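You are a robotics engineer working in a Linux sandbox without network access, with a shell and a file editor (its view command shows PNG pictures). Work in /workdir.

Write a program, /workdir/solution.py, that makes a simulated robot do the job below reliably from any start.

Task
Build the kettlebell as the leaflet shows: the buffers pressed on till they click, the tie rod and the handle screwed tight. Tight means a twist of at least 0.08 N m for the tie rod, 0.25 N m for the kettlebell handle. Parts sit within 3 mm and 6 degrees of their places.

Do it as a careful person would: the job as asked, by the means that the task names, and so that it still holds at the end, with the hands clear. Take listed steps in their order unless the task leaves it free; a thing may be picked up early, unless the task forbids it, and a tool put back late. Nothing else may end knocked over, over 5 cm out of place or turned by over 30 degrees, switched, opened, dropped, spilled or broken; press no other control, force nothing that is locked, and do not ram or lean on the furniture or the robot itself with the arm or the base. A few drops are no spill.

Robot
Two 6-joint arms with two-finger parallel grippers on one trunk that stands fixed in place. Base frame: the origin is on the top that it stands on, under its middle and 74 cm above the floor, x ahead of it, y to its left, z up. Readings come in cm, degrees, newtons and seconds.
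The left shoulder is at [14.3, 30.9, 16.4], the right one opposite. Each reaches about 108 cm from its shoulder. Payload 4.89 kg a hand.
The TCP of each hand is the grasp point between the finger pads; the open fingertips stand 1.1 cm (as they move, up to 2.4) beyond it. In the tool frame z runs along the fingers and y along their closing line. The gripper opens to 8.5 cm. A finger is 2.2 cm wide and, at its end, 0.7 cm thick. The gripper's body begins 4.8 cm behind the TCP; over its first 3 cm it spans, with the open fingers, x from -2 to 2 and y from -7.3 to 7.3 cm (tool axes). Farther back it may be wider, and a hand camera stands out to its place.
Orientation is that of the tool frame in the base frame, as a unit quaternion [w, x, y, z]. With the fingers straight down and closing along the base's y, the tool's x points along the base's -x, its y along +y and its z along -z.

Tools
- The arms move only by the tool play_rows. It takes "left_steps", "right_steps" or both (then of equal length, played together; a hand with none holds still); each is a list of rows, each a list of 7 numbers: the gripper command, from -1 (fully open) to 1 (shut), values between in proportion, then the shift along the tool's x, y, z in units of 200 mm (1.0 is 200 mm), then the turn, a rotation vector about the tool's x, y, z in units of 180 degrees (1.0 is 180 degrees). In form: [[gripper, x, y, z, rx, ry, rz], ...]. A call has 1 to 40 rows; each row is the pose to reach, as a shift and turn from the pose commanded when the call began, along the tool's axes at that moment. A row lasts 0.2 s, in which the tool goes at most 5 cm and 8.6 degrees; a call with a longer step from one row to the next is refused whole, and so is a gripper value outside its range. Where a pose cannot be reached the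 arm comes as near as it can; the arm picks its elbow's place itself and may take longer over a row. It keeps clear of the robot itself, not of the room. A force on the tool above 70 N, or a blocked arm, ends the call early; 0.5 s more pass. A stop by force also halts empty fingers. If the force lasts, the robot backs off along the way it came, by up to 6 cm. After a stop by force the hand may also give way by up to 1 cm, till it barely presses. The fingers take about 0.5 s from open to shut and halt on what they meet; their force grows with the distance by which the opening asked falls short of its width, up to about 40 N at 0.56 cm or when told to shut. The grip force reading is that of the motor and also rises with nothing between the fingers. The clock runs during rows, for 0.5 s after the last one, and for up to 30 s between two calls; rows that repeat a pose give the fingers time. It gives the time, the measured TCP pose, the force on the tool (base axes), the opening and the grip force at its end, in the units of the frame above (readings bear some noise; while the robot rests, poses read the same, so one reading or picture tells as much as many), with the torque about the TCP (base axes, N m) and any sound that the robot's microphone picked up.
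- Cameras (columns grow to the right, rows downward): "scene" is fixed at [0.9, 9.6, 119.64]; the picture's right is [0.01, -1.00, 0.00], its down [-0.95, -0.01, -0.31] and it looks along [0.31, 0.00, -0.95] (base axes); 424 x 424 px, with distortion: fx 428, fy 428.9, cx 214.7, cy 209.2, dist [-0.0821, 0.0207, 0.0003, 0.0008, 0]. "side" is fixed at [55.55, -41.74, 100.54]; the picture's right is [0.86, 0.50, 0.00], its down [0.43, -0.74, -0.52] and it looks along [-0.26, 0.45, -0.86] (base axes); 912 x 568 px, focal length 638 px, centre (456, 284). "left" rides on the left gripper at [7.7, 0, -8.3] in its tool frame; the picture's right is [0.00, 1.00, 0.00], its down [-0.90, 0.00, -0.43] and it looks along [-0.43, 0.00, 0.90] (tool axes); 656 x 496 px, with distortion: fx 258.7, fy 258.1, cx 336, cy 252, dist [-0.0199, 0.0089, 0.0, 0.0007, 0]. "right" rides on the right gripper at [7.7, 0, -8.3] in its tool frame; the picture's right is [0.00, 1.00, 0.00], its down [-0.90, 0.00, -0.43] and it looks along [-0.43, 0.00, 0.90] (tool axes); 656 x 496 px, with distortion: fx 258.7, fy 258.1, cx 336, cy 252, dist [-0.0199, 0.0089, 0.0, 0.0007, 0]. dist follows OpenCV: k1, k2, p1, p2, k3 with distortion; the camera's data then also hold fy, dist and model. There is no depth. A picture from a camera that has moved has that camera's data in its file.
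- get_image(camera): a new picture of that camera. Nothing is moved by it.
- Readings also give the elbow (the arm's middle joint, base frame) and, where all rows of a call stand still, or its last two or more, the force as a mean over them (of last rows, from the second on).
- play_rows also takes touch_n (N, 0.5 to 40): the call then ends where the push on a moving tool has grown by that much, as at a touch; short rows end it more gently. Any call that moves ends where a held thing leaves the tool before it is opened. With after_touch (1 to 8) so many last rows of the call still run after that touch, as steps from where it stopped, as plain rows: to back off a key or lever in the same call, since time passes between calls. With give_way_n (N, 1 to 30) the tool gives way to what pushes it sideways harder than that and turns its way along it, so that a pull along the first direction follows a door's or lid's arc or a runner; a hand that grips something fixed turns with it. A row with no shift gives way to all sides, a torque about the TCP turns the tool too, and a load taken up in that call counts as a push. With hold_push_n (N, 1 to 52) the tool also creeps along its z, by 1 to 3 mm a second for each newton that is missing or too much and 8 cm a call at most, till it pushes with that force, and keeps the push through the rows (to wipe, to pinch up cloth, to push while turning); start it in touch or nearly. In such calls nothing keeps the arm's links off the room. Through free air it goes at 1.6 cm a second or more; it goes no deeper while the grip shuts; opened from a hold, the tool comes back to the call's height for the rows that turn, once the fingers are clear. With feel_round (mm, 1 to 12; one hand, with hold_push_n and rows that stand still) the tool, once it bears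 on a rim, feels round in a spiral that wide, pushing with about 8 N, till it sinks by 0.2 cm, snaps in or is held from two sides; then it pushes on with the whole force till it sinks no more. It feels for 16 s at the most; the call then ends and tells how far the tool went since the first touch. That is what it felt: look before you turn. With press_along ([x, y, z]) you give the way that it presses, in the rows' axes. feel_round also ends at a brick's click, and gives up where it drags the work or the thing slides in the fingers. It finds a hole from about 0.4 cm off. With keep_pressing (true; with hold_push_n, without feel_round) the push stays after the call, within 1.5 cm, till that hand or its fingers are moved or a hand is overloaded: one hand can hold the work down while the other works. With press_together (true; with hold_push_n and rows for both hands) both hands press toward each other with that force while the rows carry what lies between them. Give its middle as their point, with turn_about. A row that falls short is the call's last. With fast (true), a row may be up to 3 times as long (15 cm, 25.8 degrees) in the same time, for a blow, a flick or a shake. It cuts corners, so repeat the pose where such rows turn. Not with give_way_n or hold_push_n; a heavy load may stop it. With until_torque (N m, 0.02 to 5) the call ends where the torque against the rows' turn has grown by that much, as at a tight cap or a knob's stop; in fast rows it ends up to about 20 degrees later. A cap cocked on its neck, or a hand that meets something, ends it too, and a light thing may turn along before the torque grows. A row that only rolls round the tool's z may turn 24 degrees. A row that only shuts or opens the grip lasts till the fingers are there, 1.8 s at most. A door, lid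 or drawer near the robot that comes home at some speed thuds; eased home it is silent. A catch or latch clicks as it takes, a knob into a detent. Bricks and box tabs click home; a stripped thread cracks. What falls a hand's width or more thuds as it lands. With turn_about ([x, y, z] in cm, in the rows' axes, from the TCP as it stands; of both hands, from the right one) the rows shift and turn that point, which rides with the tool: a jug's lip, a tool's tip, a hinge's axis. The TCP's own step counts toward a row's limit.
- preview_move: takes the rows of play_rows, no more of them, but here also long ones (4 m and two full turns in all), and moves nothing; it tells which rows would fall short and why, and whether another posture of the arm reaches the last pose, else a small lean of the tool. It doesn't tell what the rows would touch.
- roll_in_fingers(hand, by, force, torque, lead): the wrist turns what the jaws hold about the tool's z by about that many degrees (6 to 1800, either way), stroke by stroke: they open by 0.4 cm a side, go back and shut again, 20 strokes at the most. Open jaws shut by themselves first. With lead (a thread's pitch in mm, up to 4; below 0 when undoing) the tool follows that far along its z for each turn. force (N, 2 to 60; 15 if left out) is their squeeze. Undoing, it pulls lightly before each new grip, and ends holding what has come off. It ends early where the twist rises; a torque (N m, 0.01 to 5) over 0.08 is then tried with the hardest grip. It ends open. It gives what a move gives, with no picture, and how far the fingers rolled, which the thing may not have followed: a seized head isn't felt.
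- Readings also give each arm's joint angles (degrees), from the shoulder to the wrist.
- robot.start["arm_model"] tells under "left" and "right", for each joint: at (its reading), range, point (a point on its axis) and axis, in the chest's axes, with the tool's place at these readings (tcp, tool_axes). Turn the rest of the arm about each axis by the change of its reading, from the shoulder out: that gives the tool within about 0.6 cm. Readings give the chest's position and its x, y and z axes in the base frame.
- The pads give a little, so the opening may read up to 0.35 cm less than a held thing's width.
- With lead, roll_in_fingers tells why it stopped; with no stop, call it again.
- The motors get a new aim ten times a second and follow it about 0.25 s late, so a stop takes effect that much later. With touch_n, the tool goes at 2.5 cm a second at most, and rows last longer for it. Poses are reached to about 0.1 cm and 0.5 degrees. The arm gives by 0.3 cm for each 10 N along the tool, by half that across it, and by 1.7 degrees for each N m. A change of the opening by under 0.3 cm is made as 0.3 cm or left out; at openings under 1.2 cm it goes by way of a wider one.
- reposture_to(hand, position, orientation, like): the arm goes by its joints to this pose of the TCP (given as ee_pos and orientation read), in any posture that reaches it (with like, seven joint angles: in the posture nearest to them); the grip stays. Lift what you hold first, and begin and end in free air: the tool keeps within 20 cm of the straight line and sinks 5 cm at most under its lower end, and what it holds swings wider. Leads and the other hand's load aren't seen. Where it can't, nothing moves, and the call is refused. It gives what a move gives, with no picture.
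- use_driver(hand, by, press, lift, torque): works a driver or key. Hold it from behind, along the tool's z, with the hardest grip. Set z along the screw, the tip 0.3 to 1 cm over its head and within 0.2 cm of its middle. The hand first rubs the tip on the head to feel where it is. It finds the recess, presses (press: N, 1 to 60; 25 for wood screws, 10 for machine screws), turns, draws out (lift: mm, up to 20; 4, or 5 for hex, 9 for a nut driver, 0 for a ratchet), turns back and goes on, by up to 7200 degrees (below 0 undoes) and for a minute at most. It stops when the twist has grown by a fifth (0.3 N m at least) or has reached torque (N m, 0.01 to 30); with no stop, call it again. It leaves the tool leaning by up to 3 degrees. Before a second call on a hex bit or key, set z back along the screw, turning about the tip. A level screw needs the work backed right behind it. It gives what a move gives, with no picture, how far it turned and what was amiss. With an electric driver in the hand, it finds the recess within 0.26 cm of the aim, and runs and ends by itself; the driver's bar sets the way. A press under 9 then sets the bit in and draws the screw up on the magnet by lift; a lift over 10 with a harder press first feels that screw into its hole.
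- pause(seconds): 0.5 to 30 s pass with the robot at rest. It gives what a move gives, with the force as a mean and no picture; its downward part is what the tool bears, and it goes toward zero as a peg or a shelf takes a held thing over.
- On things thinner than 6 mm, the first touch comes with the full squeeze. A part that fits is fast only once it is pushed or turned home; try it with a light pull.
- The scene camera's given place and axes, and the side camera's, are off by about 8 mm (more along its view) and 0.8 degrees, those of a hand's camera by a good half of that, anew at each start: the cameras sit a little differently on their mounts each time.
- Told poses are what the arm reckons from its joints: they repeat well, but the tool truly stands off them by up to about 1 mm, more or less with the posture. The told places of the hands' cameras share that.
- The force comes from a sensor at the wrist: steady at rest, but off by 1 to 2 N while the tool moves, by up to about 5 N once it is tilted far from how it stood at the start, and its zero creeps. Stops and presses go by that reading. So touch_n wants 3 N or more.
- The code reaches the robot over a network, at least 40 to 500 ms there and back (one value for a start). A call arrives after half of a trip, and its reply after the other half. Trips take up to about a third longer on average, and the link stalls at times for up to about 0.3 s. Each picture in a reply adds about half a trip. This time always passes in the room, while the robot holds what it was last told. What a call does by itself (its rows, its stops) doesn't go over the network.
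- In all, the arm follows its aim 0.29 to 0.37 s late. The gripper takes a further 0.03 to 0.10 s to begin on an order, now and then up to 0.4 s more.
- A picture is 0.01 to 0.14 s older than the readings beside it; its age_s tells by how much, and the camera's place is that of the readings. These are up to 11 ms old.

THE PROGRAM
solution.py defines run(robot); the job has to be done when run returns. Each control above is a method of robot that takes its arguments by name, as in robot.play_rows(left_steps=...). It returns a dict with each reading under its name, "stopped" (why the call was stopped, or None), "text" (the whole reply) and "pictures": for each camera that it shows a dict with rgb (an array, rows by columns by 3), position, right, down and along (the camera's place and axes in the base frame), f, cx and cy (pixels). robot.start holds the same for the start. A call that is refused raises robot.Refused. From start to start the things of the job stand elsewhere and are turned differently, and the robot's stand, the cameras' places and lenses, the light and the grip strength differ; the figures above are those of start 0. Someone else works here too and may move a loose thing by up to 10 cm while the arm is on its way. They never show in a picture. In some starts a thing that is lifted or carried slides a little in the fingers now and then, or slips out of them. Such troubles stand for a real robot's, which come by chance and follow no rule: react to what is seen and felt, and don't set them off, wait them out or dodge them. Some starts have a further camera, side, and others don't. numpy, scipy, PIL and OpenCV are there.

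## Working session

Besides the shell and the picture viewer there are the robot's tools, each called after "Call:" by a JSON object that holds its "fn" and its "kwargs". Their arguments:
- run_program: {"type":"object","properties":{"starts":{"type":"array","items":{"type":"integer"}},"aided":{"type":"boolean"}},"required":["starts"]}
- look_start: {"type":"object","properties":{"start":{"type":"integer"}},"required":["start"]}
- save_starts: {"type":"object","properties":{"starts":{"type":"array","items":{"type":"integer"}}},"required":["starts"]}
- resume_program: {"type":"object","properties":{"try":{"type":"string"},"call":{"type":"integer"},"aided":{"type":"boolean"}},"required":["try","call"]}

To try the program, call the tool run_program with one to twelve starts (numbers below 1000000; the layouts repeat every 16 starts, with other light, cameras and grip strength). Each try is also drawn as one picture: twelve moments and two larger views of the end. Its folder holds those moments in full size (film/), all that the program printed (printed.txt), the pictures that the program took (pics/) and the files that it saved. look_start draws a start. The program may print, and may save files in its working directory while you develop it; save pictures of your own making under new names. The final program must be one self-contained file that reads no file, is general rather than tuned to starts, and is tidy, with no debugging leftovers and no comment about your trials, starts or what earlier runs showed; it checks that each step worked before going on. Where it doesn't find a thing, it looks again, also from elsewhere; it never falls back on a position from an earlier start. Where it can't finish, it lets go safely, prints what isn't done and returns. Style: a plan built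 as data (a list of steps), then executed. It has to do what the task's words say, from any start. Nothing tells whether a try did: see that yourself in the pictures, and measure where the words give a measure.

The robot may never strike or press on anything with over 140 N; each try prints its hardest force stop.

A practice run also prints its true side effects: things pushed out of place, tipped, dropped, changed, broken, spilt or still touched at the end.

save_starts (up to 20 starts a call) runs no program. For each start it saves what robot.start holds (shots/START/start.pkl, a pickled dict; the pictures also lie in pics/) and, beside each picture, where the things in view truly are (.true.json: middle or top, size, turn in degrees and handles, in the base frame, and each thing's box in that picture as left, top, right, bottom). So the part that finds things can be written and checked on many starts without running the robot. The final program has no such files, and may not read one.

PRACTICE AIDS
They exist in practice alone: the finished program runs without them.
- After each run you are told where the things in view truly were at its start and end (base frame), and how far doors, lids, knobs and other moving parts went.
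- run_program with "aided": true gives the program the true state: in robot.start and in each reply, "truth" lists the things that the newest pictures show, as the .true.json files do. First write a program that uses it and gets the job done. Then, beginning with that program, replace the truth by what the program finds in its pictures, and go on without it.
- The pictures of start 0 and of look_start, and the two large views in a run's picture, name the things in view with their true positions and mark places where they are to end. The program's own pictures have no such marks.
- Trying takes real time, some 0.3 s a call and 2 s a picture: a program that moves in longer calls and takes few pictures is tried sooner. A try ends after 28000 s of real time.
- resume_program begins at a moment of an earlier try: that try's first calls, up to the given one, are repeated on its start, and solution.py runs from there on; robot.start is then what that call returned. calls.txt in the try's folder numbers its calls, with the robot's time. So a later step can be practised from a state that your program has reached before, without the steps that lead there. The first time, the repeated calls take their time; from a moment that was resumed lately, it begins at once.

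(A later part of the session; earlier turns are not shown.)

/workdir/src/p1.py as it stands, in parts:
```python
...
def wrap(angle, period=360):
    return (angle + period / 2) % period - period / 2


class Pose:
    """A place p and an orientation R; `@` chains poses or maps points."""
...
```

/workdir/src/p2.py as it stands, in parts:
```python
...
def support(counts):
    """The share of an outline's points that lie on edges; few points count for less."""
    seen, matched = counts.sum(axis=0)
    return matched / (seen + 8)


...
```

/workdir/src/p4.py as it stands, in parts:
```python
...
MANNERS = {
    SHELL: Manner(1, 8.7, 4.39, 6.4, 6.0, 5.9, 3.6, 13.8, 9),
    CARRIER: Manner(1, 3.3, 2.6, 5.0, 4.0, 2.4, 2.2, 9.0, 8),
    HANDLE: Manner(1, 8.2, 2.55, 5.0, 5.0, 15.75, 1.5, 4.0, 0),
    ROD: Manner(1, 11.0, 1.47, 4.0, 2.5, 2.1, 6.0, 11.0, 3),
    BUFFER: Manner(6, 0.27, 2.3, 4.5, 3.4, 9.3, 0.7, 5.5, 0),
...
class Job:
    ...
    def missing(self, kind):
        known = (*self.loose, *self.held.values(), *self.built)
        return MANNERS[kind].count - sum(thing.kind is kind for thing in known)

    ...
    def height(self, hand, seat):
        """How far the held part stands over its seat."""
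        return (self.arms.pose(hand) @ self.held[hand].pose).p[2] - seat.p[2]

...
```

```bash
cd /workdir && head -c 29000 src/p4.py
```

```text
# ---------------------------------------------------------------- the job

@dataclass(frozen=True)
class Manner:
    """How a kind of part is handled."""
    count: int
    tip: float       # the fingertips' height on the part
    width: float     # between the fingers
    opening: float   # to take it
    release: float   # to let go of it in the assembly
    seat: float      # the height of its foot in the assembly
    entry: float     # from this far over its seat on, it may touch
    hover: float     # it is held this far over its seat, and this far aside, to look at the seat
    aside: float


MANNERS = {
    SHELL: Manner(1, 8.7, 4.39, 6.4, 6.0, 5.9, 3.6, 13.8, 9),
    CARRIER: Manner(1, 3.3, 2.6, 5.0, 4.0, 2.4, 2.2, 9.0, 8),
    HANDLE: Manner(1, 8.2, 2.55, 5.0, 5.0, 15.75, 1.5, 4.0, 0),
    ROD: Manner(1, 11.0, 1.47, 4.0, 2.5, 2.1, 6.0, 11.0, 3),
    BUFFER: Manner(6, 0.27, 2.3, 4.5, 3.4, 9.3, 0.7, 5.5, 0),
    WEIGHT: Manner(6, 5.4, 3.38, 5.6, 4.0, 2.4, 8.0, 10.6, 2),
}
TABLE = np.array([[-6, -60], [62, 68]])
CARRY_HEIGHT = 11.0
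BLOCK = beads(((0, 0, 2), (0, 0, 3), 3.3))
BOSS_GRIPS = [Pose((0, 0.85, 1.48), about(0, 90) @ about(2, yaw)) for yaw in (0, 180)]

SURVEY = {"right": ((36, -8, 0), (36, -38, 0), (28, -22, 90), (18, -14, 0), (15, -4, -90), (18, 16, 60),
                    (28, 22, 120)),
          "left": ((36, 40, 0), (34, 38, 70), (32, 24, -90), (22, -4, 20), (32, 32, 140))}
GAUGING = ((120, 4, 21), (60, 6, 30), (0, 3, 21), (-60, 9, 24), (-100, 4, 21), (-30, -4, 28))


@dataclass(eq=False)
class Thing:
    """A part that isn't built in yet. While it is held, its pose is in the tool's frame."""
    kind: Kind
    pose: Pose

    @property
    def middle(self):
        return self.pose @ self.kind.middle

    @property
    def balls(self):
        return placed(self.kind.body, self.pose)


def placed(balls, pose):
    return np.c_[pose @ balls[:, :3], balls[:, 3]]


def grip_on(kind, yaw, tilt=0):
    """The tool's pose in a part's frame; tilted, the pads' leading corners hold the part."""
    manner = MANNERS[kind]
    R = downward(0 * Z, yaw, tilt).R
    pad = np.array([-0.5 * np.clip(tilt / 30, -1, 1), 0, fingertip(manner.width) - 0.7])
    lowest = min((R @ [x, 0, fingertip(manner.width)])[2] for x in (-1.1, 1.1))
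    return Pose((*-(R @ pad)[:2], manner.tip - lowest), R)


def approach(pose, rise=CARRY_HEIGHT):
    """Tool poses on the way along its own axis, from this much higher to the pose."""
    back = pose.R[:, 2] * rise / min(pose.R[2, 2], -0.7)
    return [pose.shifted(share * back) for share in (1, 0.6, 0.3, 0)]


def gaze(point, yaw, tilt, roll, distance):
    """A tool pose from which the camera has a point in the clear part of its picture."""
    R = downward(point, yaw, tilt).R @ about(2, roll)
    return Pose(point - R @ [7.7 - 0.14 * distance, 0, distance - 8.3], R)


def best_of(options):
    """Of pairs (merit or None, choice), the best choice or None."""
    return max((option for option in options if option[0] is not None),
               key=lambda option: option[0], default=(None, None))[1]


class Job:
    def __init__(self, robot):
        self.robot, self.arms = robot, Arms(robot)
        self.mover = Mover(self.arms, self.obstacles)
        self.mounts, self.gauged = {}, set()
        self.base = self.block = None
        self.loose, self.held, self.built = [], {}, []

    # ------------------------------------------------------------ what is known

    def count(self, kind):
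        return sum(part.kind is kind for part in self.built)

    def missing(self, kind):
        known = (*self.loose, *self.held.values(), *self.built)
        return MANNERS[kind].count - sum(thing.kind is kind for thing in known)

    def obstacles(self, ignore=()):
        groups = [thing.balls for thing in self.loose if thing not in ignore]
        if self.base and BASE not in ignore:
            groups += [placed(balls, self.base) for balls in (BASE.body, *(part.balls for part in self.built))]
        if self.block and ROD not in ignore:
            groups.append(placed(BLOCK, self.block))
        return np.vstack([NO_BALLS, *groups])

    def assembly(self):
        """The base with what has been built into it, as a kind of its own."""
        if self.count(SHELL):
            return replace(SHELL, rests=((Pose(), 0),), core=SHELL.core + MANNERS[SHELL].seat * Z,
                           outline=moved(SHELL.outline, MANNERS[SHELL].seat * Z))
        if not self.count(CARRIER):
            return BASE
        tops = [moved(top, seat + MANNERS[kind].seat * Z) for k, seat in enumerate(SEATS)
                for kind, top in [(BUFFER, BUFFER_TOP) if k < self.count(BUFFER) else
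                                  (WEIGHT, WEIGHT_TOP) if k < self.count(WEIGHT) else (CARRIER, HOLE)]]
        return replace(BASE, rests=((Pose(), 360),), core=girdle(7.3, 6, 0, 8)[:, :3],
                       outline=joined(BOWL, moved(TUBE_TOP, MANNERS[CARRIER].seat * Z), *tops))

    def screens(self, view):
        """What may hide the assembly: its own weights, and what the hand holds."""
        weights = [placed(part.balls[:-1], self.base) for part in self.built if part.kind is WEIGHT]
        return np.vstack([placed(self.mover.load[view.hand], view.tools[view.hand]), *weights])

    # ------------------------------------------------------------ looking

    def look(self, hand):
        picture = self.robot.get_image(camera=hand)["pictures"][hand]
        tools = {each: self.arms.pose(each) for each in HANDS}
        axes = Rotation.from_matrix(np.transpose([picture[axis] for axis in ("right", "down", "along")]))
        self.mounts.setdefault(hand, tools[hand].inverse() @ Pose(picture["position"], axes.as_matrix()))
        own = self.mover.balls(hand, self.arms.joints(hand), max(self.arms.opening(hand), 0.1))[0]
        return View(picture, hand, tools, self.mounts, np.vstack([MAST, own, self.mover.standing(OTHER[hand])]))

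    def looks(self, hand, poses):
        """Pictures from those of the poses that the hand can get to."""
        views = []
        for pose in poses:
            try:
                self.mover.travel(hand, pose)
                views.append(self.look(hand))
            except NoWay:
                continue
        return views

    def looks_at(self, point, height=28):
        """Pictures of a place from up to three sides."""
        views = []
        for side in (-120, 0, 120):
            options = [(hand, downward((*(point[:2] + shift * heading(yaw)[:2]), height), yaw))
                       for hand in HANDS if hand not in self.held
                       for yaw in range(side - 40, side + 41, 20) for shift in (2, -8, -16)]
            choice = best_of((merit and merit - length(pose.p[:2] - point[:2]) / 3, (hand, pose))
                             for hand, pose in options for merit in [self.mover.merit(hand, [pose])])
            if choice:
                views += self.looks(choice[0], choice[1:])
        return views

    def find_base(self, views, low=TABLE[0], high=TABLE[1]):
        kind = self.assembly()
        pose, sure = max(search(views, kind, *kind.rests[0], low, high, 3), key=lambda found: found[1],
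                         default=(None, 0))
        if sure < 0.3:
            return False
        self.base = pose
        return True

    def gauge(self, hand):
        """Finds out how a camera truly sits, from pictures of the base."""
        side = 1 if hand == "right" else -1
        for _ in range(3):
            views = self.looks(hand, [downward(self.base.p + ahead * heading(side * yaw) + z * Z, side * yaw)
                                      for yaw, ahead, z in GAUGING])
            if len(views) >= 4:
                mount, base, counts = calibrated(views, self.mounts[hand], BASE.outline, self.base)
                if np.all(counts[:, 1] > 0.65 * counts[:, 0]):
                    self.mounts[hand], self.base = mount, base
                    self.gauged.add(hand)
                    return
            self.find_base(self.looks_at(self.base.p, 36))
        raise Setback(f"the {hand} camera could not be gauged")

    def has_room(self, thing):
        """Whether a thing that was seen can truly be there."""
        cores = thing.balls * [1, 1, 1, 0]
        solids = np.vstack([self.obstacles([ROD] if thing.kind is ROD else []), *self.mover.fixed.values()])
        return (ball_gaps(cores[None], solids)[0] > 0 and self.mover.room.gaps(cores[None]).min() > 0
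                and length((thing.middle - self.base.p)[:2]) > BASE.radius)

    def scan(self, views, low=TABLE[0], high=TABLE[1]):
        """Finds the loose parts between two corners anew."""
        self.loose = [thing for thing in self.loose
                      if np.any(thing.middle[:2] < low + 1) or np.any(thing.middle[:2] > high - 1)]
        for kind in MANNERS:
            if not self.missing(kind):
                continue
            screens = self.obstacles([ROD])
            found = [each for rest in kind.rests
                     for each in search(views, kind, *rest, low, high, 2 * self.missing(kind) + 2, screens)]
            for pose, sure in sorted(found, key=lambda each: -each[1]):
                thing = Thing(kind, pose)
                if self.missing(kind) and sure > 0.38 and self.has_room(thing):
                    self.loose.append(thing)
                    if kind is ROD and pose.lean < 10:
                        self.block = pose

    def survey(self):
        """Looks over the whole table, from more and more places while parts are missing."""
        views = []
        for hand in ("right", "left"):
            self.arms.jaws(hand, FULL_OPENING)
            views += self.looks(hand, [downward((x, y, 36), yaw) for x, y, yaw in SURVEY[hand]])
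            if hand not in self.gauged:
                if not self.base and not self.find_base(views):
                    raise Setback("the base was not seen")
                self.gauge(hand)
            corner = bench_corner(views)
            if corner is not None:
                self.mover.room = Room(corner, 0)
        self.find_base(views, self.base.p[:2] - 13, self.base.p[:2] + 13)
        self.scan(views)
        for point in ((16, 36), (42, 46), (14, -28), (10, 12), (44, -42), (44, 14)):
            if any(map(self.missing, MANNERS)):
                views += self.looks_at(np.array(point))
                self.scan(views)
        self.mover.floor = CARRY_HEIGHT - 1

    def look_for_lost(self, point):
        """Looks round a place where something is amiss, and then everywhere if need be."""
        views = self.looks_at(point)
        if length((point - self.base.p)[:2]) < 10:
            self.find_base(views, point[:2] - 14, point[:2] + 14)
        self.scan(views, point[:2] - 14, point[:2] + 14)
        if any(map(self.missing, MANNERS)):
            self.survey()

    def refind(self, view, thing):
        """Measures a loose part where it was last seen."""
        turns = thing.kind is CARRIER or thing.pose.lean > 10
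        pose, sure = fit([view], thing.kind.outline, thing.pose, (0.3, 0.3, 0, 0, 0, 3 * turns),
                         screens=self.obstacles([thing, ROD]))
        if sure < 0.35:
            raise Setback(f"the {thing.kind.name} is not where it was", thing.middle)
        thing.pose = pose

    def refind_base(self, views):
        turns = not self.count(SHELL)
        pose, sure = fit(views, self.assembly().outline, self.base, (0.3, 0.3, 0, 0, 0, 2 * turns),
                         screens=self.screens(views[0]))
        if sure < 0.35:
            raise Setback("the base is not where it was", self.base.p)
        self.base = pose

    def hold(self, hand, thing):
        self.held[hand], self.mover.load[hand] = thing, thing.balls

    def unhold(self, hand):
        self.mover.load[hand] = NO_BALLS
        return self.held.pop(hand)

    def measure_grip(self, hand, views, offset=0 * Z):
        """Measures how a part sits in the fingers; it can slide between the pads and pivot there."""
        thing, pads = self.held[hand], Pose(1.5 * Z)

        def grip(x):
            return nudged(pads, x) @ pads.inverse() @ thing.pose

        def trace(view, x):
            return view.trace(thing.kind.outline, view.tools[hand].shifted(offset) @ grip(x))

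        fits = [adjust(views, trace, (slide, 0.05, slide, 0.5, pivot, 2 * (thing.kind in (CARRIER, HANDLE))), spans)
                for slide, pivot, spans in ((0.15, 1.5, (4, 3, 2, 1.5)), (0.6, 6, (20, 14, 9, 6, 4, 3, 2, 1.5)))]
        x, counts = fits[int(support(fits[1][1]) > support(fits[0][1]) + 0.1)]
        if support(counts) < 0.2:
            raise Setback(f"the {thing.kind.name} is not seen in the fingers")
        self.hold(hand, Thing(thing.kind, grip(x)))

    # ------------------------------------------------------------ taking and putting down

    def choose_grip(self, kind):
        """The loose part that is best to take, the hand, and the tool's pose on it."""
        things, opening = [thing for thing in self.loose if thing.kind is kind], MANNERS[kind].opening
        if not things:
            raise Setback(f"no {kind.name} is in sight", self.base.p)
        for tilts in ((0,), (-15, 15), (-30, 30), (-45, 45)):
            grips = BOSS_GRIPS if kind is HANDLE else [
                grip_on(kind, yaw, tilt) for yaw in range(0, 360, 15) for tilt in tilts]
            choice = best_of((self.mover.merit(hand, approach(thing.pose @ grip), opening, [thing]),
                              (thing, hand, grip)) for thing in things for hand in HANDS for grip in grips)
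            if choice:
                return choice
        raise Setback(f"the {kind.name} is out of reach", things[0].middle)

    def pick(self, thing, hand, grip):
        arms, manner = self.arms, MANNERS[thing.kind]
        arms.jaws(hand, manner.opening)
        above, *below = approach(thing.pose @ grip)
        self.mover.travel(hand, above, below)
        self.refind(self.look(hand), thing)
        above, *_, at = approach(thing.pose @ grip)
        arms.move(hand, above)
        if arms.line(hand, at, step=2, touch_n=5):
            arms.line(hand, above)
            raise Setback(f"the fingers met something at the {thing.kind.name}", thing.middle)
        self.refind(self.look(hand), thing)
        arms.jaws(hand, 0)
        width = 3.05 if thing.kind is HANDLE else manner.width
        if abs(arms.opening(hand) - width) > 0.45:
            raise Setback(f"the fingers missed the {thing.kind.name}", thing.middle)
        pose = arms.pose(hand).inverse() @ thing.pose
        off_centre = (pose @ (thing.kind.middle * Z if thing.kind is not HANDLE else 1.48 * Z))[1]
        self.loose.remove(thing)
        self.hold(hand, Thing(thing.kind, pose.shifted(-off_centre * Y)))
        arms.move(hand, above, step=2.5)

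    def free_spots(self, kind, near):
        """Places on the table with room for a part and the hand, nearest first."""
        spots = table_grid((20, -38), (43, 42), 3).reshape(-1, 3)
        room = ball_gaps(np.c_[spots + 3 * Z, np.full(len(spots), kind.radius)][:, None], self.obstacles())
        return spots[np.argsort(length(spots - near) / 15 - room.clip(max=6))[:6]]

    def put_down(self, hand):
        """Sets the held part on the table, or the tie rod in its block."""
        thing = self.held[hand]
        manner, (rest, _) = MANNERS[thing.kind], thing.kind.rests[0]
        spots = [self.block.p] if thing.kind is ROD else self.free_spots(thing.kind, self.arms.pose(hand).p * [1, 1, 0])
        tools = [upright(spot, yaw) @ Pose(-(rest @ thing.kind.middle) * [1, 1, 0]) @ rest @ thing.pose.inverse()
                 for spot in spots for yaw in range(0, 360, 30)]
        tool = best_of((self.mover.merit(hand, [tool.raised(CARRY_HEIGHT), *approach(tool)], manner.opening), tool)
                       for tool in tools)
        if tool is None:
            raise Setback(f"there is no place to put the {thing.kind.name} down")
        self.mover.travel(hand, tool.raised(CARRY_HEIGHT), [tool])
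        self.arms.move(hand, tool.raised(6 if thing.kind is ROD else 2), step=2.5)
        self.arms.line(hand, tool.raised(-0.3), step=0.3, touch_n=4, free=False)
        self.arms.jaws(hand, manner.opening)
        self.loose.append(Thing(thing.kind, tool @ self.unhold(hand).pose))
        self.arms.move(hand, approach(tool)[0], step=2.5)

    def fetch(self, kind):
        """Returns a hand that holds such a part; one that had to be taken askew is set down first."""
        for _ in range(4):
            for hand, thing in self.held.items():
                if thing.kind is kind:
                    return hand
            thing, hand, grip = self.choose_grip(kind)
            self.pick(thing, hand, grip)
            if kind is not HANDLE and grip.lean < 175:
                self.put_down(hand)
        raise Setback(f"the {kind.name} cannot be taken from above")

    # ------------------------------------------------------------ building in

    def bring(self, kind, foot, yaws, mark=None):
        """Fetches a part and holds it over its seat, with the tool at one of these yaws on the base.
        A mark is the outline round the seat that the part has to meet. Returns hand and seat."""
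        manner, hand = MANNERS[kind], self.fetch(kind)
        grip = self.held[hand].pose.inverse()
        spin = 0 if kind is CARRIER else grip.yaw - 180

        def way(yaw):
            tool = self.base @ upright(foot, yaw - spin) @ grip
            return [tool.raised(manner.hover).shifted(-manner.aside * unit(tool.R[:, 0] * [1, 1, 0])),
                    tool.raised(manner.hover), tool]

        yaw = best_of((self.mover.merit(hand, way(yaw), manner.release, [BASE]), yaw) for yaw in yaws)
        if yaw is None:
            raise Stuck(f"the seat of the {kind.name} is out of reach")
        self.mover.travel(hand, way(yaw)[0], way(yaw)[1:])
        view = self.look(hand)
        self.refind_base([view])
        base = self.base
        if mark:
            pose, sure = fit([view], mark, base, (0.1, 0.1, 0, 0, 0, 0), (3, 2, 1.5), self.screens(view))
            base = pose if sure > 0.3 and pose.gap(base)[0] < 0.3 else base
        self.measure_grip(hand, [view])
        seat = base @ upright(foot, yaw - spin)
        self.arms.move(hand, self.tool_for(hand, seat.raised(manner.hover)))
        return hand, seat

    def tool_for(self, hand, pose):
        return pose @ self.held[hand].pose.inverse()

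    def height(self, hand, seat):
        """How far the held part stands over its seat."""
        return (self.arms.pose(hand) @ self.held[hand].pose).p[2] - seat.p[2]

    def lower(self, hand, seat, force, tolerance):
        """Lowers the held part till it rests on its seat, feeling round where it catches."""
        arms, kind = self.arms, self.held[hand].kind
        entry = seat.raised(MANNERS[kind].entry + 0.6)
        for _ in range(3):
            arms.move(hand, self.tool_for(hand, entry), step=2.5)
            self.measure_grip(hand, [self.look(hand)])
            arms.move(hand, self.tool_for(hand, entry))
            touched = arms.line(hand, self.tool_for(hand, seat.raised(-0.8)), step=0.4, touch_n=force, free=False)
            if touched and self.height(hand, seat) > tolerance:
                arms.play(hand, [arms.aim[hand]] * 2, hold_push_n=force + 4, feel_round=4)
            if touched and abs(self.height(hand, seat)) <= tolerance:
                return
        raise Setback(f"the {kind.name} does not go into its seat")

    def let_go(self, hand, foot):
        """Leaves the held part in the assembly."""
        kind = self.held[hand].kind
        self.arms.jaws(hand, MANNERS[kind].release)
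        self.unhold(hand)
        self.built.append(Thing(kind, Pose(foot)))
        self.arms.rise(hand, 7)

    def insert_carrier(self):
        foot = MANNERS[CARRIER].seat * Z
        hand, seat = self.bring(CARRIER, foot, range(0, 360, 60))
        self.lower(hand, seat, 6, 0.35)
        self.let_go(hand, foot)

    def insert_weight(self, k):
        foot = SEATS[k] + MANNERS[WEIGHT].seat * Z
        holes = joined(*(moved(HOLE, seat) for seat in SEATS[k:]), TUBE_TOP)
        hand, seat = self.bring(WEIGHT, foot, (60 * k - 90, 60 * k + 90), moved(holes, foot * Z))
        self.lower(hand, seat, 6, 0.45)
        self.let_go(hand, foot)

    def press(self, hand):
        """Pushes down harder and harder, till a click; returns whether it came."""
        arms = self.arms
        start, resting = arms.aim[hand], arms.force(hand)[2]
        for depth in np.arange(0.7, 3.6, 0.3):
            arms.line(hand, start.raised(-depth), step=0.3, free=False)
            if arms.heard("snap", "click") or arms.force(hand)[2] - resting > 50:
                break
        clicked = arms.heard("snap", "click")
        arms.line(hand, start, free=False)
        return clicked

    def press_buffer(self, k):
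        arms, foot = self.arms, SEATS[k] + MANNERS[BUFFER].seat * Z
        pin = moved(WEIGHT_TOP, SEATS[k] + MANNERS[WEIGHT].seat * Z)
        hand, seat = self.bring(BUFFER, foot, (60 * k - 90, 60 * k + 90), pin)
        self.lower(hand, seat, 4, 0.42)
        clicked = arms.heard("snap", "click") or self.press(hand)
        self.let_go(hand, foot)
        if not clicked:
            arms.jaws(hand, 0)
            top = downward(seat.p + (1.2 + fingertip(0)) * Z, arms.pose(hand).yaw - 180)
            arms.move(hand, top.raised(1.5))
            arms.line(hand, top.raised(-0.5), step=0.2, touch_n=4, free=False)
            clicked = self.press(hand)
            arms.rise(hand, 7)
        if not clicked:
            raise Stuck("a buffer did not click")

    def screw_rod(self):
        foot = MANNERS[ROD].seat * Z
        hand, seat = self.bring(ROD, foot, range(0, 360, 30), moved(TUBE_TOP, MANNERS[CARRIER].seat * Z))
        self.lower(hand, seat, 5, 0.5)
        self.arms.jaws(hand, MANNERS[ROD].release)
        for _ in range(6):
            self.arms.reading = self.robot.roll_in_fingers(hand=hand, by=1080, force=15, torque=0.14, lead=1.5)
            self.arms.reset_aim(hand)
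            if "rose to the torque" in self.arms.reading["text"]:
                break
        else:
            raise Stuck("the tie rod does not get tight")
        self.let_go(hand, 1.2 * Z)

    def close_shell(self):
        foot = MANNERS[SHELL].seat * Z
        hand, seat = self.bring(SHELL, foot, range(0, 360, 30))
        self.lower(hand, seat, 10, 0.35)
        self.let_go(hand, foot)

    def hand_over(self, giver):
        """Passes the handle, held by its boss, to the other hand, which takes its top bar."""
        arms, mover, taker = self.arms, self.mover, OTHER[giver]
        opening, boss = MANNERS[HANDLE].opening, self.held[giver].pose.inverse()
        facing = 180 if giver == "right" else 0
        options = []
        for x, y, z, yaw, end in itertools.product((28, 38), range(-30, 31, 12), (14, 24), (-30, 0, 30), (0, 180)):
            offer = Pose((x, y, z), about(2, facing + yaw) @ about(0, 45))
            bar = grip_on(HANDLE, end)
            ways = {giver: approach(offer @ boss, 7), taker: approach(offer @ bar, 7)}
            merits = [mover.merit(giver, ways[giver][-1:]), *(mover.merit(hand, ways[hand], opening) for hand in HANDS)]
            if None not in merits:
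                balls = [mover.balls(hand, joints_for(hand, ways[hand][-1]), opening) for hand in HANDS]
                if ball_gaps(balls[0], balls[1][0])[0] > 1:
                    options.append((sum(merits) - z / 10, (ways, bar)))
        if not options:
            raise Stuck("the hands cannot meet")
        ways, bar = best_of(options)
        arms.jaws(taker, opening)
        mover.travel(giver, ways[giver][-1])
        mover.travel(taker, ways[taker][0], past=True)
        self.measure_grip(giver, [self.look(giver), self.look(taker)])
        handle = arms.pose(giver) @ self.held[giver].pose
        arms.move(taker, approach(handle @ bar, 7)[0])
        arms.move(taker, handle @ bar, step=2, touch_n=5)
        arms.jaws(taker, 0)
        if abs(arms.opening(taker) - MANNERS[HANDLE].width) > 0.45:
            raise Setback("the fingers missed the handle's bar")
        arms.jaws(giver, opening)
        self.unhold(giver)
        self.hold(taker, Thing(HANDLE, bar.inverse()))
        arms.move(giver, ways[giver][0], step=2.5)
        return taker

    def watch(self, hand, point, facing):
        """Pictures of a point under the other hand, from both sides of a direction."""
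        mover, views = self.mover, []
        for side in (-1, 1):
            poses = [gaze(point, facing + side * swing, tilt, roll, 25)
                     for swing in (25, 45) for tilt in (-50, -40) for roll in (0, 90, 180, 270)]
            pose = best_of(
                (mover.merit(hand, [pose]), pose) for pose in poses for q in [joints_for(hand, pose)]
                if q is not None and ball_gaps(mover.balls(hand, q), mover.standing(OTHER[hand]))[0] > 2.5)
            if pose:
                mover.travel(hand, pose, past=True)
                views.append(self.look(hand))
        if not views:
            raise Setback("the handle cannot be watched")
        return views

    def half_turn(self, hand, axis, step, **options):
        """Turns the tool clockwise about an upright axis, following the thread."""
        start = Pose(axis).inverse() @ self.arms.aim[hand]
        poses = [upright(axis - 0.15 * angle / 360 * Z, -angle) @ start for angle in range(step, 181, step)]
        return self.arms.play(hand, poses, free=False, **options)

    def screw_handle(self):
        arms, mover, manner = self.arms, self.mover, MANNERS[HANDLE]
        hand = self.fetch(HANDLE)
        if self.held[hand].pose.lean < 150:
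            hand = self.hand_over(hand)
        watcher = OTHER[hand]
        facing = bearing(self.base.p - SHOULDER * MIRROR[watcher])

        def stroke(yaw):
            seats = [upright(self.base.p + manner.seat * Z, yaw - angle) for angle in (0, 90, 180)]
            return [self.tool_for(hand, seat) for seat in (seats[0].raised(manner.hover), *seats)]

        yaw = best_of((mover.merit(hand, stroke(yaw), manner.opening, [BASE]), yaw)
                      for yaw in facing + np.array([70, 90, 110, 250, 270, 290]))
        if yaw is None:
            raise Stuck("the seat of the handle is out of reach")
        mover.travel(hand, stroke(yaw)[0], stroke(yaw)[1:])
        self.refind_base([self.look(hand)])
        arms.move(hand, stroke(yaw)[0])
        views = self.watch(watcher, self.base.p + 21 * Z, facing)
        seen, _ = fit(views, self.assembly().outline, self.base, (0.2, 0.2, 0.1, 0, 0, 0))
        self.measure_grip(hand, views, seen.p - self.base.p)
        seat = upright(self.base.p + manner.seat * Z, yaw)
        arms.move(hand, self.tool_for(hand, seat.raised(manner.entry + 0.5)))
        arms.line(hand, self.tool_for(hand, seat), step=0.25, touch_n=5, free=False)
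        if self.height(hand, seat) > 0.95:
            arms.play(hand, [arms.aim[hand]] * 2, hold_push_n=8, feel_round=4)
        if self.height(hand, seat) > 0.95:
            arms.rise(hand, 3)
            raise Setback("the handle does not find the thread")
        self.half_turn(hand, seat.p, 6, hold_push_n=5)
        arms.jaws(hand, manner.opening)
        top = upright(seat.p + 0.45 * Z, yaw) @ grip_on(HANDLE, self.unhold(hand).pose.inverse().yaw - 180)
        top = downward(top.p, yaw + 180 * round(wrap(top.yaw - 180 - yaw) / 180))
        self.built.append(Thing(HANDLE, seat))
        for k in range(14):
            arms.rise(hand, 4.5)
            arms.follow(hand, [upright(seat.p * [1, 1, 0], -angle) @ Pose(-seat.p * [1, 1, 0]) @ top.raised(4.5)
                               for angle in np.linspace(172, 0, 23)])
            arms.move(hand, top.raised(-0.075 * k), step=2.5)
            arms.jaws(hand, 0)
            stopped = self.half_turn(hand, seat.p, 6, until_torque=0.4)
            arms.jaws(hand, manner.opening)
            if stopped:
                break
        else:
            raise Stuck("the handle does not get tight")
        arms.rise(hand, 10)

    # ------------------------------------------------------------ when things go wrong

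    def recover(self, place):
        """Brings the hands back into the open and, if something is amiss at a place, looks there."""
        arms = self.arms
        for hand in HANDS:
            if hand in self.held and arms.opening(hand) < 0.8:
                self.unhold(hand)
                place = arms.pose(hand).p
            if hand not in self.held:
                arms.jaws(hand, max(arms.opening(hand) + 1, 4.0) if arms.opening(hand) < 7 else FULL_OPENING)
            slack = self.mover.slack(hand, arms.joints(hand))[0, -2:].min()
            if slack < 0:
                arms.line(hand, approach(arms.aim[hand], 8)[0], step=2.5)
        for hand in list(self.held):
         
```

```bash
cd /workdir && tail -c +28900 src/p4.py; cat dev/off.py dev/t10.py dev/view.py dev/lay.py; ls dev runs start0 start0/pics
```

```text
s.line(hand, approach(arms.aim[hand], 8)[0], step=2.5)
        for hand in list(self.held):
            if self.held[hand].kind is not HANDLE:
                self.put_down(hand)
        if place is not None:
            self.look_for_lost(place)

    def attempt(self, action, *arguments):
        setback = None
        for _ in range(7):
            try:
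                if setback:
                    self.recover(setback.place)
                return action(self, *arguments)
            except Setback as caught:
                setback = caught
                print("Trying again:", caught)
        raise Stuck(str(setback))

    def withdraw(self):
        for hand in HANDS:
            if hand in self.held:
                self.put_down(hand)


PLAN = [
    ("find the parts", Job.survey),
    ("put the carrier into the base", Job.insert_carrier),
    *[(f"put weight {k + 1} into the carrier", Job.insert_weight, k) for k in range(6)],
    *[(f"press buffer {k + 1} on its weight", Job.press_buffer, k) for k in range(6)],
    ("screw in the tie rod", Job.screw_rod),
    ("put on the top shell", Job.close_shell),
    ("screw on the handle", Job.screw_handle),
]


def run(robot):
    job = Job(robot)
    for done, (_, *step) in enumerate(PLAN):
        try:
            job.attempt(*step)
        except Stuck as reason:
            print(f"Stopped: {reason}. Not done: " + "; ".join(name for name, *_ in PLAN[done:]))
            break
    else:
        print("The kettlebell is built.")
    job.withdraw()
import sys,glob,pickle,time;sys.path.insert(0,'/workdir/dev')
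exec(''.join(open(f'/workdir/src/{p}.py').read() for p in('p1','p2','p3','p4')))
from lay import things
from view import sheet
np.set_printoptions(precision=3,suppress=True,linewidth=200)
def rd_pose(r,h):
    w,*xyz=r[h+'_orientation'];return Pose(r[h+'_ee_pos'],Rotation.from_quat([*xyz,w]).as_matrix())
def cam_pose(p): return Pose(p['position'],Rotation.from_matrix(np.c_[p['right'],p['down'],p['along']]).as_matrix())
NOM=Pose((7.68,0,-8.31),turn([0,-25.49,0])@about(2,90))
def mkview(f,mounts,hand=None):
    d=pickle.load(open(f,'rb'));r=d['read'];h=hand or d['hand']
    tools={k:rd_pose(r,k) for k in HANDS}
    scr=np.vstack([MAST]+[arm_balls(k,np.delete(r[k+'_joint angles'],2),np.vstack([PALM,finger_balls(r[k+'_width'])]))[0] for k in HANDS])
    v=View(d['pic'],h,tools,mounts,scr);v.name=f.split('/')[-1][:-4];v.read=r;v.pic=d['pic'];return v
def survey(s):
    run=f'/workdir/runs/{"015" if s<8 else "016"}_start{s}';mounts={h:NOM for h in HANDS}
    return {v.name:v for v in (mkview(f,mounts) for f in sorted(glob.glob(run+'/[rl]*.pkl')))},mounts
def show(v,items,g=1.2,zoom=1,centre=None,half=100,mask=False):
    im=v.image
    if mask: im=im.copy();m=cv2.resize((v.depth<1e5).astype(np.uint8),None,fx=4,fy=4,interpolation=0)[:496,:656]>0;im[m,0]+=60
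    o=np.zeros(2) if centre is None else v.project(v.camera.inverse()@np.array(centre,float))[0]-half
    size=(int(656*zoom),int(496*zoom)) if centre is None else (int(2*half*zoom),)*2
    im=cv2.warpAffine(im,np.array([[zoom,0,-o[0]*zoom],[0,zoom,-o[1]*zoom]],float),size,flags=cv2.INTER_CUBIC)
    im=(255*np.clip(im[:,:,::-1]/255*g,0,1)**0.7).astype(np.uint8).copy()
    for outline,pose in items:
        px,n,seen=v.trace(outline,pose);off,found=v.edges(px,n,1.5)
        for q,ok in zip((px[seen]-o)*zoom,(found&(abs(off)<.8))[seen]): cv2.circle(im,(int(round(q[0])),int(round(q[1]))),1 if zoom>1.5 else 0,(0,255,0) if ok else (0,0,255),-1)
    cv2.putText(im,getattr(v,'name',''),(3,14),0,0.5,(0,255,255),1)
    return im
def cal(s):
    V,M=survey(s)
    for h,(p,R) in pickle.load(open('/workdir/dev/mounts.pkl','rb'))[s].items(): M[h]=Pose(p,R)
    return V,M
NAMES={'base':'kettlebell base','carrier':'weight carrier','weight':'steel weight','buffer':'rubber buffer','tie rod':'tie rod','shell':'top shell','handle':'handle'}
from off import *
class R: start={h+k:v for h in HANDS for k,v in {'_width':8.5,'_ee_pos':[30,0,30],'_orientation':[0,0,1,0],'_joint angles':[0,-15,0,95,80,90,0]}.items()}
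def job_for(s,cache=True):
    job=Job(R);f=f'/workdir/dev/lay{s}.pkl'
    import os
    if not(cache and os.path.exists(f)):
        V,M=cal(s);S=[v for n,v in V.items() if n!='r2' and int(n[1:])<(8 if n[0]=='r' else 6)]
        job.find_base(S);job.mover.room=Room(bench_corner(S),0);job.scan(S)
        pickle.dump((job.base.__dict__,job.block.__dict__,job.mover.room.corner,[(t.kind.name,t.pose.__dict__) for t in job.loose]),open(f,'wb'))
    b,k,c,L=pickle.load(open(f,'rb'));K={k.name:k for k in MANNERS}
    job.base=Pose(**b);job.block=Pose(**k);job.mover.room=Room(c,0);job.loose=[Thing(K[n],Pose(**p)) for n,p in L];job.mover.floor=10
    return job
if __name__=='__main__':
  for s in map(int,sys.argv[1:] or range(16)):
    t=time.time();job=job_for(s);line=f'{s} miss {[k.name for k in MANNERS if job.missing(k)]} '
    T=things(s);line+=str([(t.kind.name,t.middle.round()) for t in job.loose if t.kind is not HANDLE and min(length(t.pose.p[:2]-u['centre'][:2]) for u in T if u['name']==NAMES[t.kind.name])>.5])
    for kind in [CARRIER]+[WEIGHT]*6+[BUFFER]*6+[ROD,SHELL,HANDLE]:
        try: th,h,g=job.choose_grip(kind)
        except Setback as e: line+=f' !{kind.name}{e.place[:2].round()}';continue
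        line+=f' {kind.name[0]}{h[0].upper()}'+(f'({180-g.lean:.0f} at {th.pose.p[:2].round()})' if g.lean<175 and kind is not HANDLE else '')
        job.loose.remove(th);k=job.count(kind);job.built.append(Thing(kind,Pose((SEATS[k] if kind in(WEIGHT,BUFFER) else 0)+MANNERS[kind].seat*Z)))
    print(line,'%.0fs'%(time.time()-t),flush=True)
import pickle,sys,cv2,numpy as np
def load(run,n): return pickle.load(open(f'/workdir/runs/{run}/{n}.pkl','rb'))
def bgr(p,g=1.0):
    return (255*np.clip(p['rgb'][:,:,::-1]/255.*g,0,1)**0.75).astype(np.uint8)
def sheet(ims,cols,out):
    h=max(i.shape[0] for i in ims);w=max(i.shape[1] for i in ims)
    ims=[cv2.copyMakeBorder(i,0,h-i.shape[0],0,w-i.shape[1],0) for i in ims]
    while len(ims)%cols: ims.append(ims[0]*0)
    cv2.imwrite(out,np.vstack([np.hstack(ims[r:r+cols]) for r in range(0,len(ims),cols)]))
if __name__=='__main__':
    run,cols,out=sys.argv[1:4]
    ims=[]
    for n in sys.argv[4:]:
        im=bgr(load(run,n)['pic']).copy();cv2.putText(im,n,(5,im.shape[0]-8),0,0.6,(0,255,255),1);ims.append(im)
    sheet(ims,int(cols),'/workdir/dev/'+out)
import json,glob,pickle,numpy as np
def things(i):
    T=[]
    for f in sorted(glob.glob(f'/workdir/shots/{i}/pics/*.true.json')):
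        for t in json.load(open(f))['things']:
            if not any(u['name']==t['name'] and u.get('centre')==t.get('centre') for u in T): T.append(t)
    return T
if __name__=='__main__':
  for i in range(16):
    s=pickle.load(open(f'shots/{i}/start.pkl','rb'))
    print('==',i,s['left_ee_pos'],s['left_orientation'],s['right_ee_pos'],s['right_orientation'],s['chest position'], s['arm_model']['left']['point'][0], s['arm_model']['right']['point'][0])
    print('   cams',{c:(p['position'].tolist(),p['rgb'].shape,p['f']) for c,p in s['pictures'].items() if c in('scene','side')}, [ (p['rgb'].shape,p['f']) for c,p in s['pictures'].items() if c=='left'])
    T=things(i)
    for n in sorted(set(t['name'] for t in T)):
        L=[t for t in T if t['name']==n]
        print('  ',n,len(L),L[0]['size'],[(t['centre'][0],t['centre'][1])+((t['yaw'],t['tilt'],t['centre'][2]) if len(L)==1 else ()) for t in L], [k for k in L[0] if k not in('name','centre','size','yaw','tilt','foot_top_z','box')] or '')
dev:
a.png
b.png
c.png
c1.py
e1.py
e10.py
e2.py
e3.py
e4.py
e5.py
e6.py
e7.py
e8.py
e9.py
hands.png
kin_check.py
lay.py
lay0.pkl
lay1.pkl
lay10.pkl
lay11.pkl
lay12.pkl
lay13.pkl
lay14.pkl
lay15.pkl
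lay2.pkl
lay3.pkl
lay4.pkl
lay5.pkl
lay6.pkl
lay7.pkl
lay8.pkl
lay9.pkl
leaf0.png
lib0.py
m1.py
m10.py
m2.py
m3.py
m4.py
m5.py
m6.py
m7.py
m8.py
m9.py
m9l.npy
m9r.npy
mounts.pkl
off.py
s1.py
scenes.png
sides.png
t1.py
t10.py
t2.py
t3.py
t4.py
t5.py
t6.py
t7.py
t8.py
t9.py
view.py
vis0.py

runs:
002_start12
003_start9
004_start9
005_start9
006_start9
007_start9
008_start9
009_start9
010_start9
011_start9
012_start9
013_start9
014_start0
015_start0
015_start1
015_start2
015_start3
015_start4
015_start5
015_start6
015_start7
016_start10
016_start11
016_start12
016_start13
016_start14
016_start15
016_start8
016_start9

start0:
pics

start0/pics:
000_left.json
000_left.png
000_right.json
000_right.png
000_scene.json
000_scene.png
000_side.json
000_side.png
```

View /workdir/start0/pics/000_side.png

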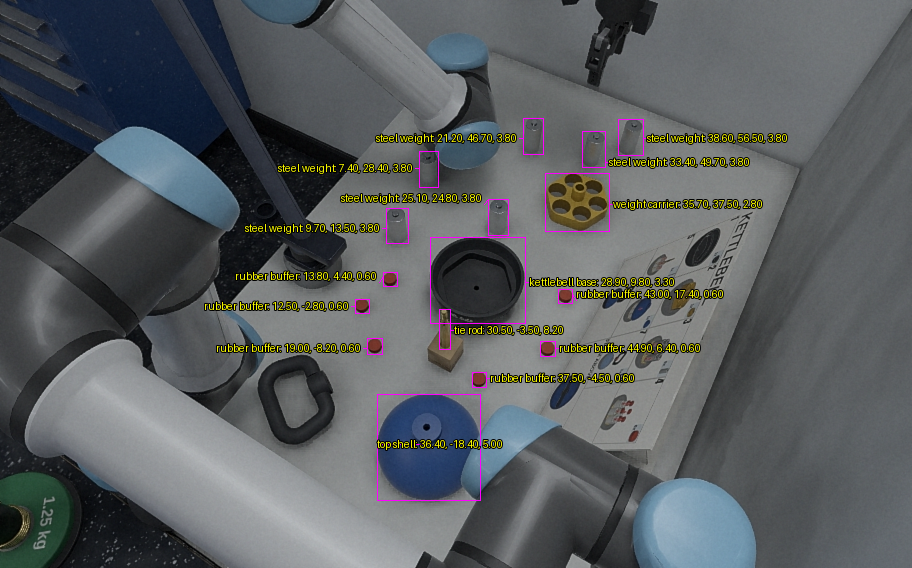

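```bash
cd /workdir && cat > dev/hook.py <<'EOF'


# ---- DEV HOOK
import pickle, traceback, time, os
np.set_printoptions(precision=2, suppress=True, linewidth=220)
_LOG = open("log.txt", "w", buffering=1)
_S = {"n": 0, "v": 0, "job": None, "depth": 0}
def _log(*a): print("  " * _S["depth"], *a, file=_LOG, sep="")
def _f(x):
    if isinstance(x, Pose): return f"<{x.p} yaw {x.yaw:.1f} lean {x.lean:.1f}>"
    if isinstance(x, Thing): return f"{x.kind.name}{_f(x.pose)}"
    if isinstance(x, Kind): return x.name
    if isinstance(x, View): return x.name
    if isinstance(x, (list, tuple)): return "[" + ", ".join(map(_f, x[:6])) + "]"
    if isinstance(x, float): return f"{x:.2f}"
    if callable(x): return "f"
    if isinstance(x, np.ndarray) and x.size > 14: return "arr"
    return str(x).replace("\n", "")
class _Robot:
    def __init__(s, r): s.r, s.start, s.Refused = r, r.start, r.Refused
    def __getattr__(s, name):
        def call(**k):
            _S["n"] += 1
            r = getattr(s.r, name)(**k)
            if name == "get_image":
                _S["pic"] = r["pictures"][k["camera"]]; _S["truth"] = r.get("truth"); return r
            h = k.get("hand") or ("left" if "left_steps" in k else "right")
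            w, *xyz = r[h + "_orientation"]; P = Pose(r[h + "_ee_pos"], Rotation.from_quat([*xyz, w]).as_matrix())
            o = {a: b for a, b in k.items() if not a.endswith("_steps")}
            heard = [l for l in r["text"].splitlines() if l.startswith("heard")]
            _log(f"#{_S['n']} t{r['t']:.0f} {h[0].upper()} {len(k.get(h + '_steps', []))}r {o or ''} {P.p} y{wrap(P.yaw - 180):.1f} l{180 - P.lean:.1f} w{r[h + '_width']} F{np.array(r[h + '_force']).round(1)} T{np.array(r[h + '_torque'])} {(r['stopped'] or '')[:70]} {heard or ''}")
            if name != "play_rows" or "feel_round" in k: _log("   TEXT ", " | ".join(l for l in r["text"].splitlines() if not l.startswith(("left_", "right_", "chest", "t:")))[:400])
            return r
        return call
def _wrap(owner, name, after=None):
    f = getattr(owner, name) if owner else globals()[name]
    def g(*a, **k):
        _log(f"> {name} " + " ".join(map(_f, a[1 if owner else 2:])))
        _S["depth"] += 1; t = time.process_time()
        try:
            r = f(*a, **k)
            extra = after(*a) if after else ""
            if r is not None or extra or time.process_time() - t > 3: _log(f"= {_f(r) if r is not None else ''} {extra} ({time.process_time() - t:.1f}s)")
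            return r
        except Exception as e:
            _log(f"! {type(e).__name__} {e}"); raise
        finally: _S["depth"] -= 1
    if owner: setattr(owner, name, g)
    else: globals()[name] = g
_look = Job.look
def _plain(job):
    P = lambda p: None if p is None else (p.p, p.R)
    return dict(base=P(job.base), block=P(job.block), room=(job.mover.room.corner, job.mover.room.doubt), floor=job.mover.floor,
                loose=[(t.kind.name, P(t.pose)) for t in job.loose], built=[(t.kind.name, P(t.pose)) for t in job.built],
                held={h: (t.kind.name, P(t.pose)) for h, t in job.held.items()}, mounts={h: P(m) for h, m in job.mounts.items()})
def _look2(self, hand):
    v = _look(self, hand); _S["v"] += 1; v.name = f"v{_S['v']}"
    _log(f"#{_S['n']} LOOK {v.name} {hand}")
    read = {k: x for k, x in self.arms.reading.items() if k != "pictures"}
    pickle.dump(dict(pic=_S["pic"], hand=hand, read=read, state=_plain(self), truth=_S["truth"], call=_S["n"]), open(v.name + ".pkl", "wb"))
    return v
Job.look = _look2
_adjust = adjust
def adjust(views, trace, spread, spans):
    x, c = _adjust(views, trace, spread, spans)
    if not _S.get("quiet"): _log(f"adjust x{x} sup {support(c):.2f} n{c.sum(0)}")
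    return x, c
_search = search
def search(views, kind, *a, **k):
    _S["quiet"] = True; r = _search(views, kind, *a, **k); _S["quiet"] = False
    _log(f"search {kind.name} ", " ".join(f"{p.p[:2].round(1)}{s:.2f}" for p, s in r if s > 0.2)); return r
for _n, _a in dict(survey=None, gauge=lambda j, *a: _f(j.base), scan=lambda j, *a: "missing " + _f([k for k in MANNERS if j.missing(k)]), look_for_lost=None,
                   refind=lambda j, v, t, *a: _f(t), refind_base=lambda j, *a: _f(j.base), measure_grip=lambda j, h, *a: _f(j.held[h]),
                   choose_grip=None, pick=None, put_down=None, bring=None, lower=lambda j, h, s, *a: f"height {j.height(h, s):.2f}", let_go=None, press=None, hand_over=None,
                   watch=None, recover=None, withdraw=None, looks_at=None, **globals().get("_MORE", {})).items():
    if hasattr(Job, _n): _wrap(Job, _n, _a)
_wrap(Mover, "travel")
_attempt = Job.attempt
def _attempt2(self, action, *a):
    _log(f"===== {action.__name__} {a} call {_S['n']}")
    pickle.dump((_plain(self), self.arms.grip), open(f"state{_S['n']}.pkl", "wb"))
    return _attempt(self, action, *a)
Job.attempt = _attempt2
_run = run
def run(robot):
    t = time.process_time()
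    try: _run(_Robot(robot))
    except Exception:
        _log(traceback.format_exc()); print("CRASH", traceback.format_exc()[-700:])
    print(f"calls {_S['n']} cpu {time.process_time() - t:.0f}")
EOF
cat > mk.sh <<'EOF'
#!/bin/bash
cd /workdir
cat src/p1.py src/p2.py src/p3.py src/p4.py "$@" > solution.py
python3 -c "import ast;ast.parse(open('solution.py').read())"
EOF
chmod +x mk.sh && ./mk.sh dev/hook.py && python3 -c "import solution" && rm -f log.txt
```

```text
(no output)
```

Call:
{"fn": "run_program", "kwargs": {"starts": [9]}}

```text
start 9: the program ran to its end; ended at 317 s after 182 calls; force stops 0; side effects: none; picture: runs/017_start9/film.png
truly, at the start (base frame, cm): kettlebell base middle [34.1, -0.5, 3.3], turned -167.0 degrees; weight carrier middle [39.1, 20.4, 2.8], turned -95.0 degrees; steel weight middle [30.2, 32.9, 3.8], turned -140.0 degrees; steel weight middle [40.8, 43.4, 3.8], turned -20.0 degrees; steel weight middle [44.4, 35.1, 3.8], turned 68.0 degrees; steel weight middle [10.0, 16.4, 3.8], turned 54.0 degrees; steel weight middle [25.4, 40.7, 3.8], turned -52.0 degrees; steel weight middle [19.1, 10.7, 3.8], turned 179.0 degrees; top shell middle [41.5, -25.0, 5.0], turned -90.0 degrees; rubber buffer middle [47.8, 9.7, 0.6], turned -66.0 degrees; rubber buffer middle [37.9, -13.5, 0.6], turned -59.0 degrees; rubber buffer middle [14.1, -30.4, 0.6], turned 32.0 degrees; rubber buffer middle [28.9, 15.8, 0.6], turned -42.0 degrees; rubber buffer middle [20.3, -3.7, 0.6], turned 93.0 degrees; rubber buffer middle [24.6, -24.1, 0.6], turned -7.0 degrees; tie rod middle [30.5, -13.5, 8.2], turned -90.0 degrees
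truly, at the end (base frame, cm): kettlebell base middle [34.1, -0.5, 3.3], turned -167.0 degrees; weight carrier middle [39.1, 20.4, 2.8], turned -95.0 degrees; steel weight middle [30.2, 32.9, 3.8], turned -140.0 degrees; steel weight middle [40.8, 43.4, 3.8], turned -20.0 degrees; steel weight middle [44.4, 35.1, 3.8], turned 68.0 degrees; steel weight middle [10.0, 16.4, 3.8], turned 54.0 degrees; steel weight middle [25.4, 40.7, 3.8], turned -52.0 degrees; steel weight middle [19.1, 10.7, 3.8], turned 179.0 degrees; top shell middle [41.5, -25.0, 5.0], turned -90.0 degrees; rubber buffer middle [47.8, 9.7, 0.6], turned -66.0 degrees; rubber buffer middle [37.9, -13.5, 0.6], turned -59.0 degrees; rubber buffer middle [14.1, -30.4, 0.6], turned 32.0 degrees; rubber buffer middle [28.9, 15.8, 0.6], turned -42.0 degrees; rubber buffer middle [20.3, -3.7, 0.6], turned 93.0 degrees; rubber buffer middle [24.6, -24.1, 0.6], turned -7.0 degrees; tie rod middle [30.5, -13.5, 8.2], turned -90.0 degrees
Trying again: the left camera could not be gauged
Trying again: the left camera could not be gauged
Trying again: the left camera could not be gauged
Trying again: the left camera could not be gauged
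Trying again: the left camera could not be gauged
Trying again: the left camera could not be gauged
Trying again: the left camera could not be gauged
Stopped: the left camera could not be gauged. Not done: find the parts; put the carrier into the base; put weight 1 into the carrier; put weight 2 into the carrier; put weight 3 into the carrier; put weight 4 into the carrier; put weight 5 into the carrier; put weight 6 into the carrier; press buffer 1 on its weight; press buffer 2 on its weight; press buffer 3 on its weight; press buffer 4 on its weight; press buffer 5 on its weight; press buffer 6 on its weight; screw in the tie rod; put on the top shell; screw on the handle
calls 182 cpu 12
```

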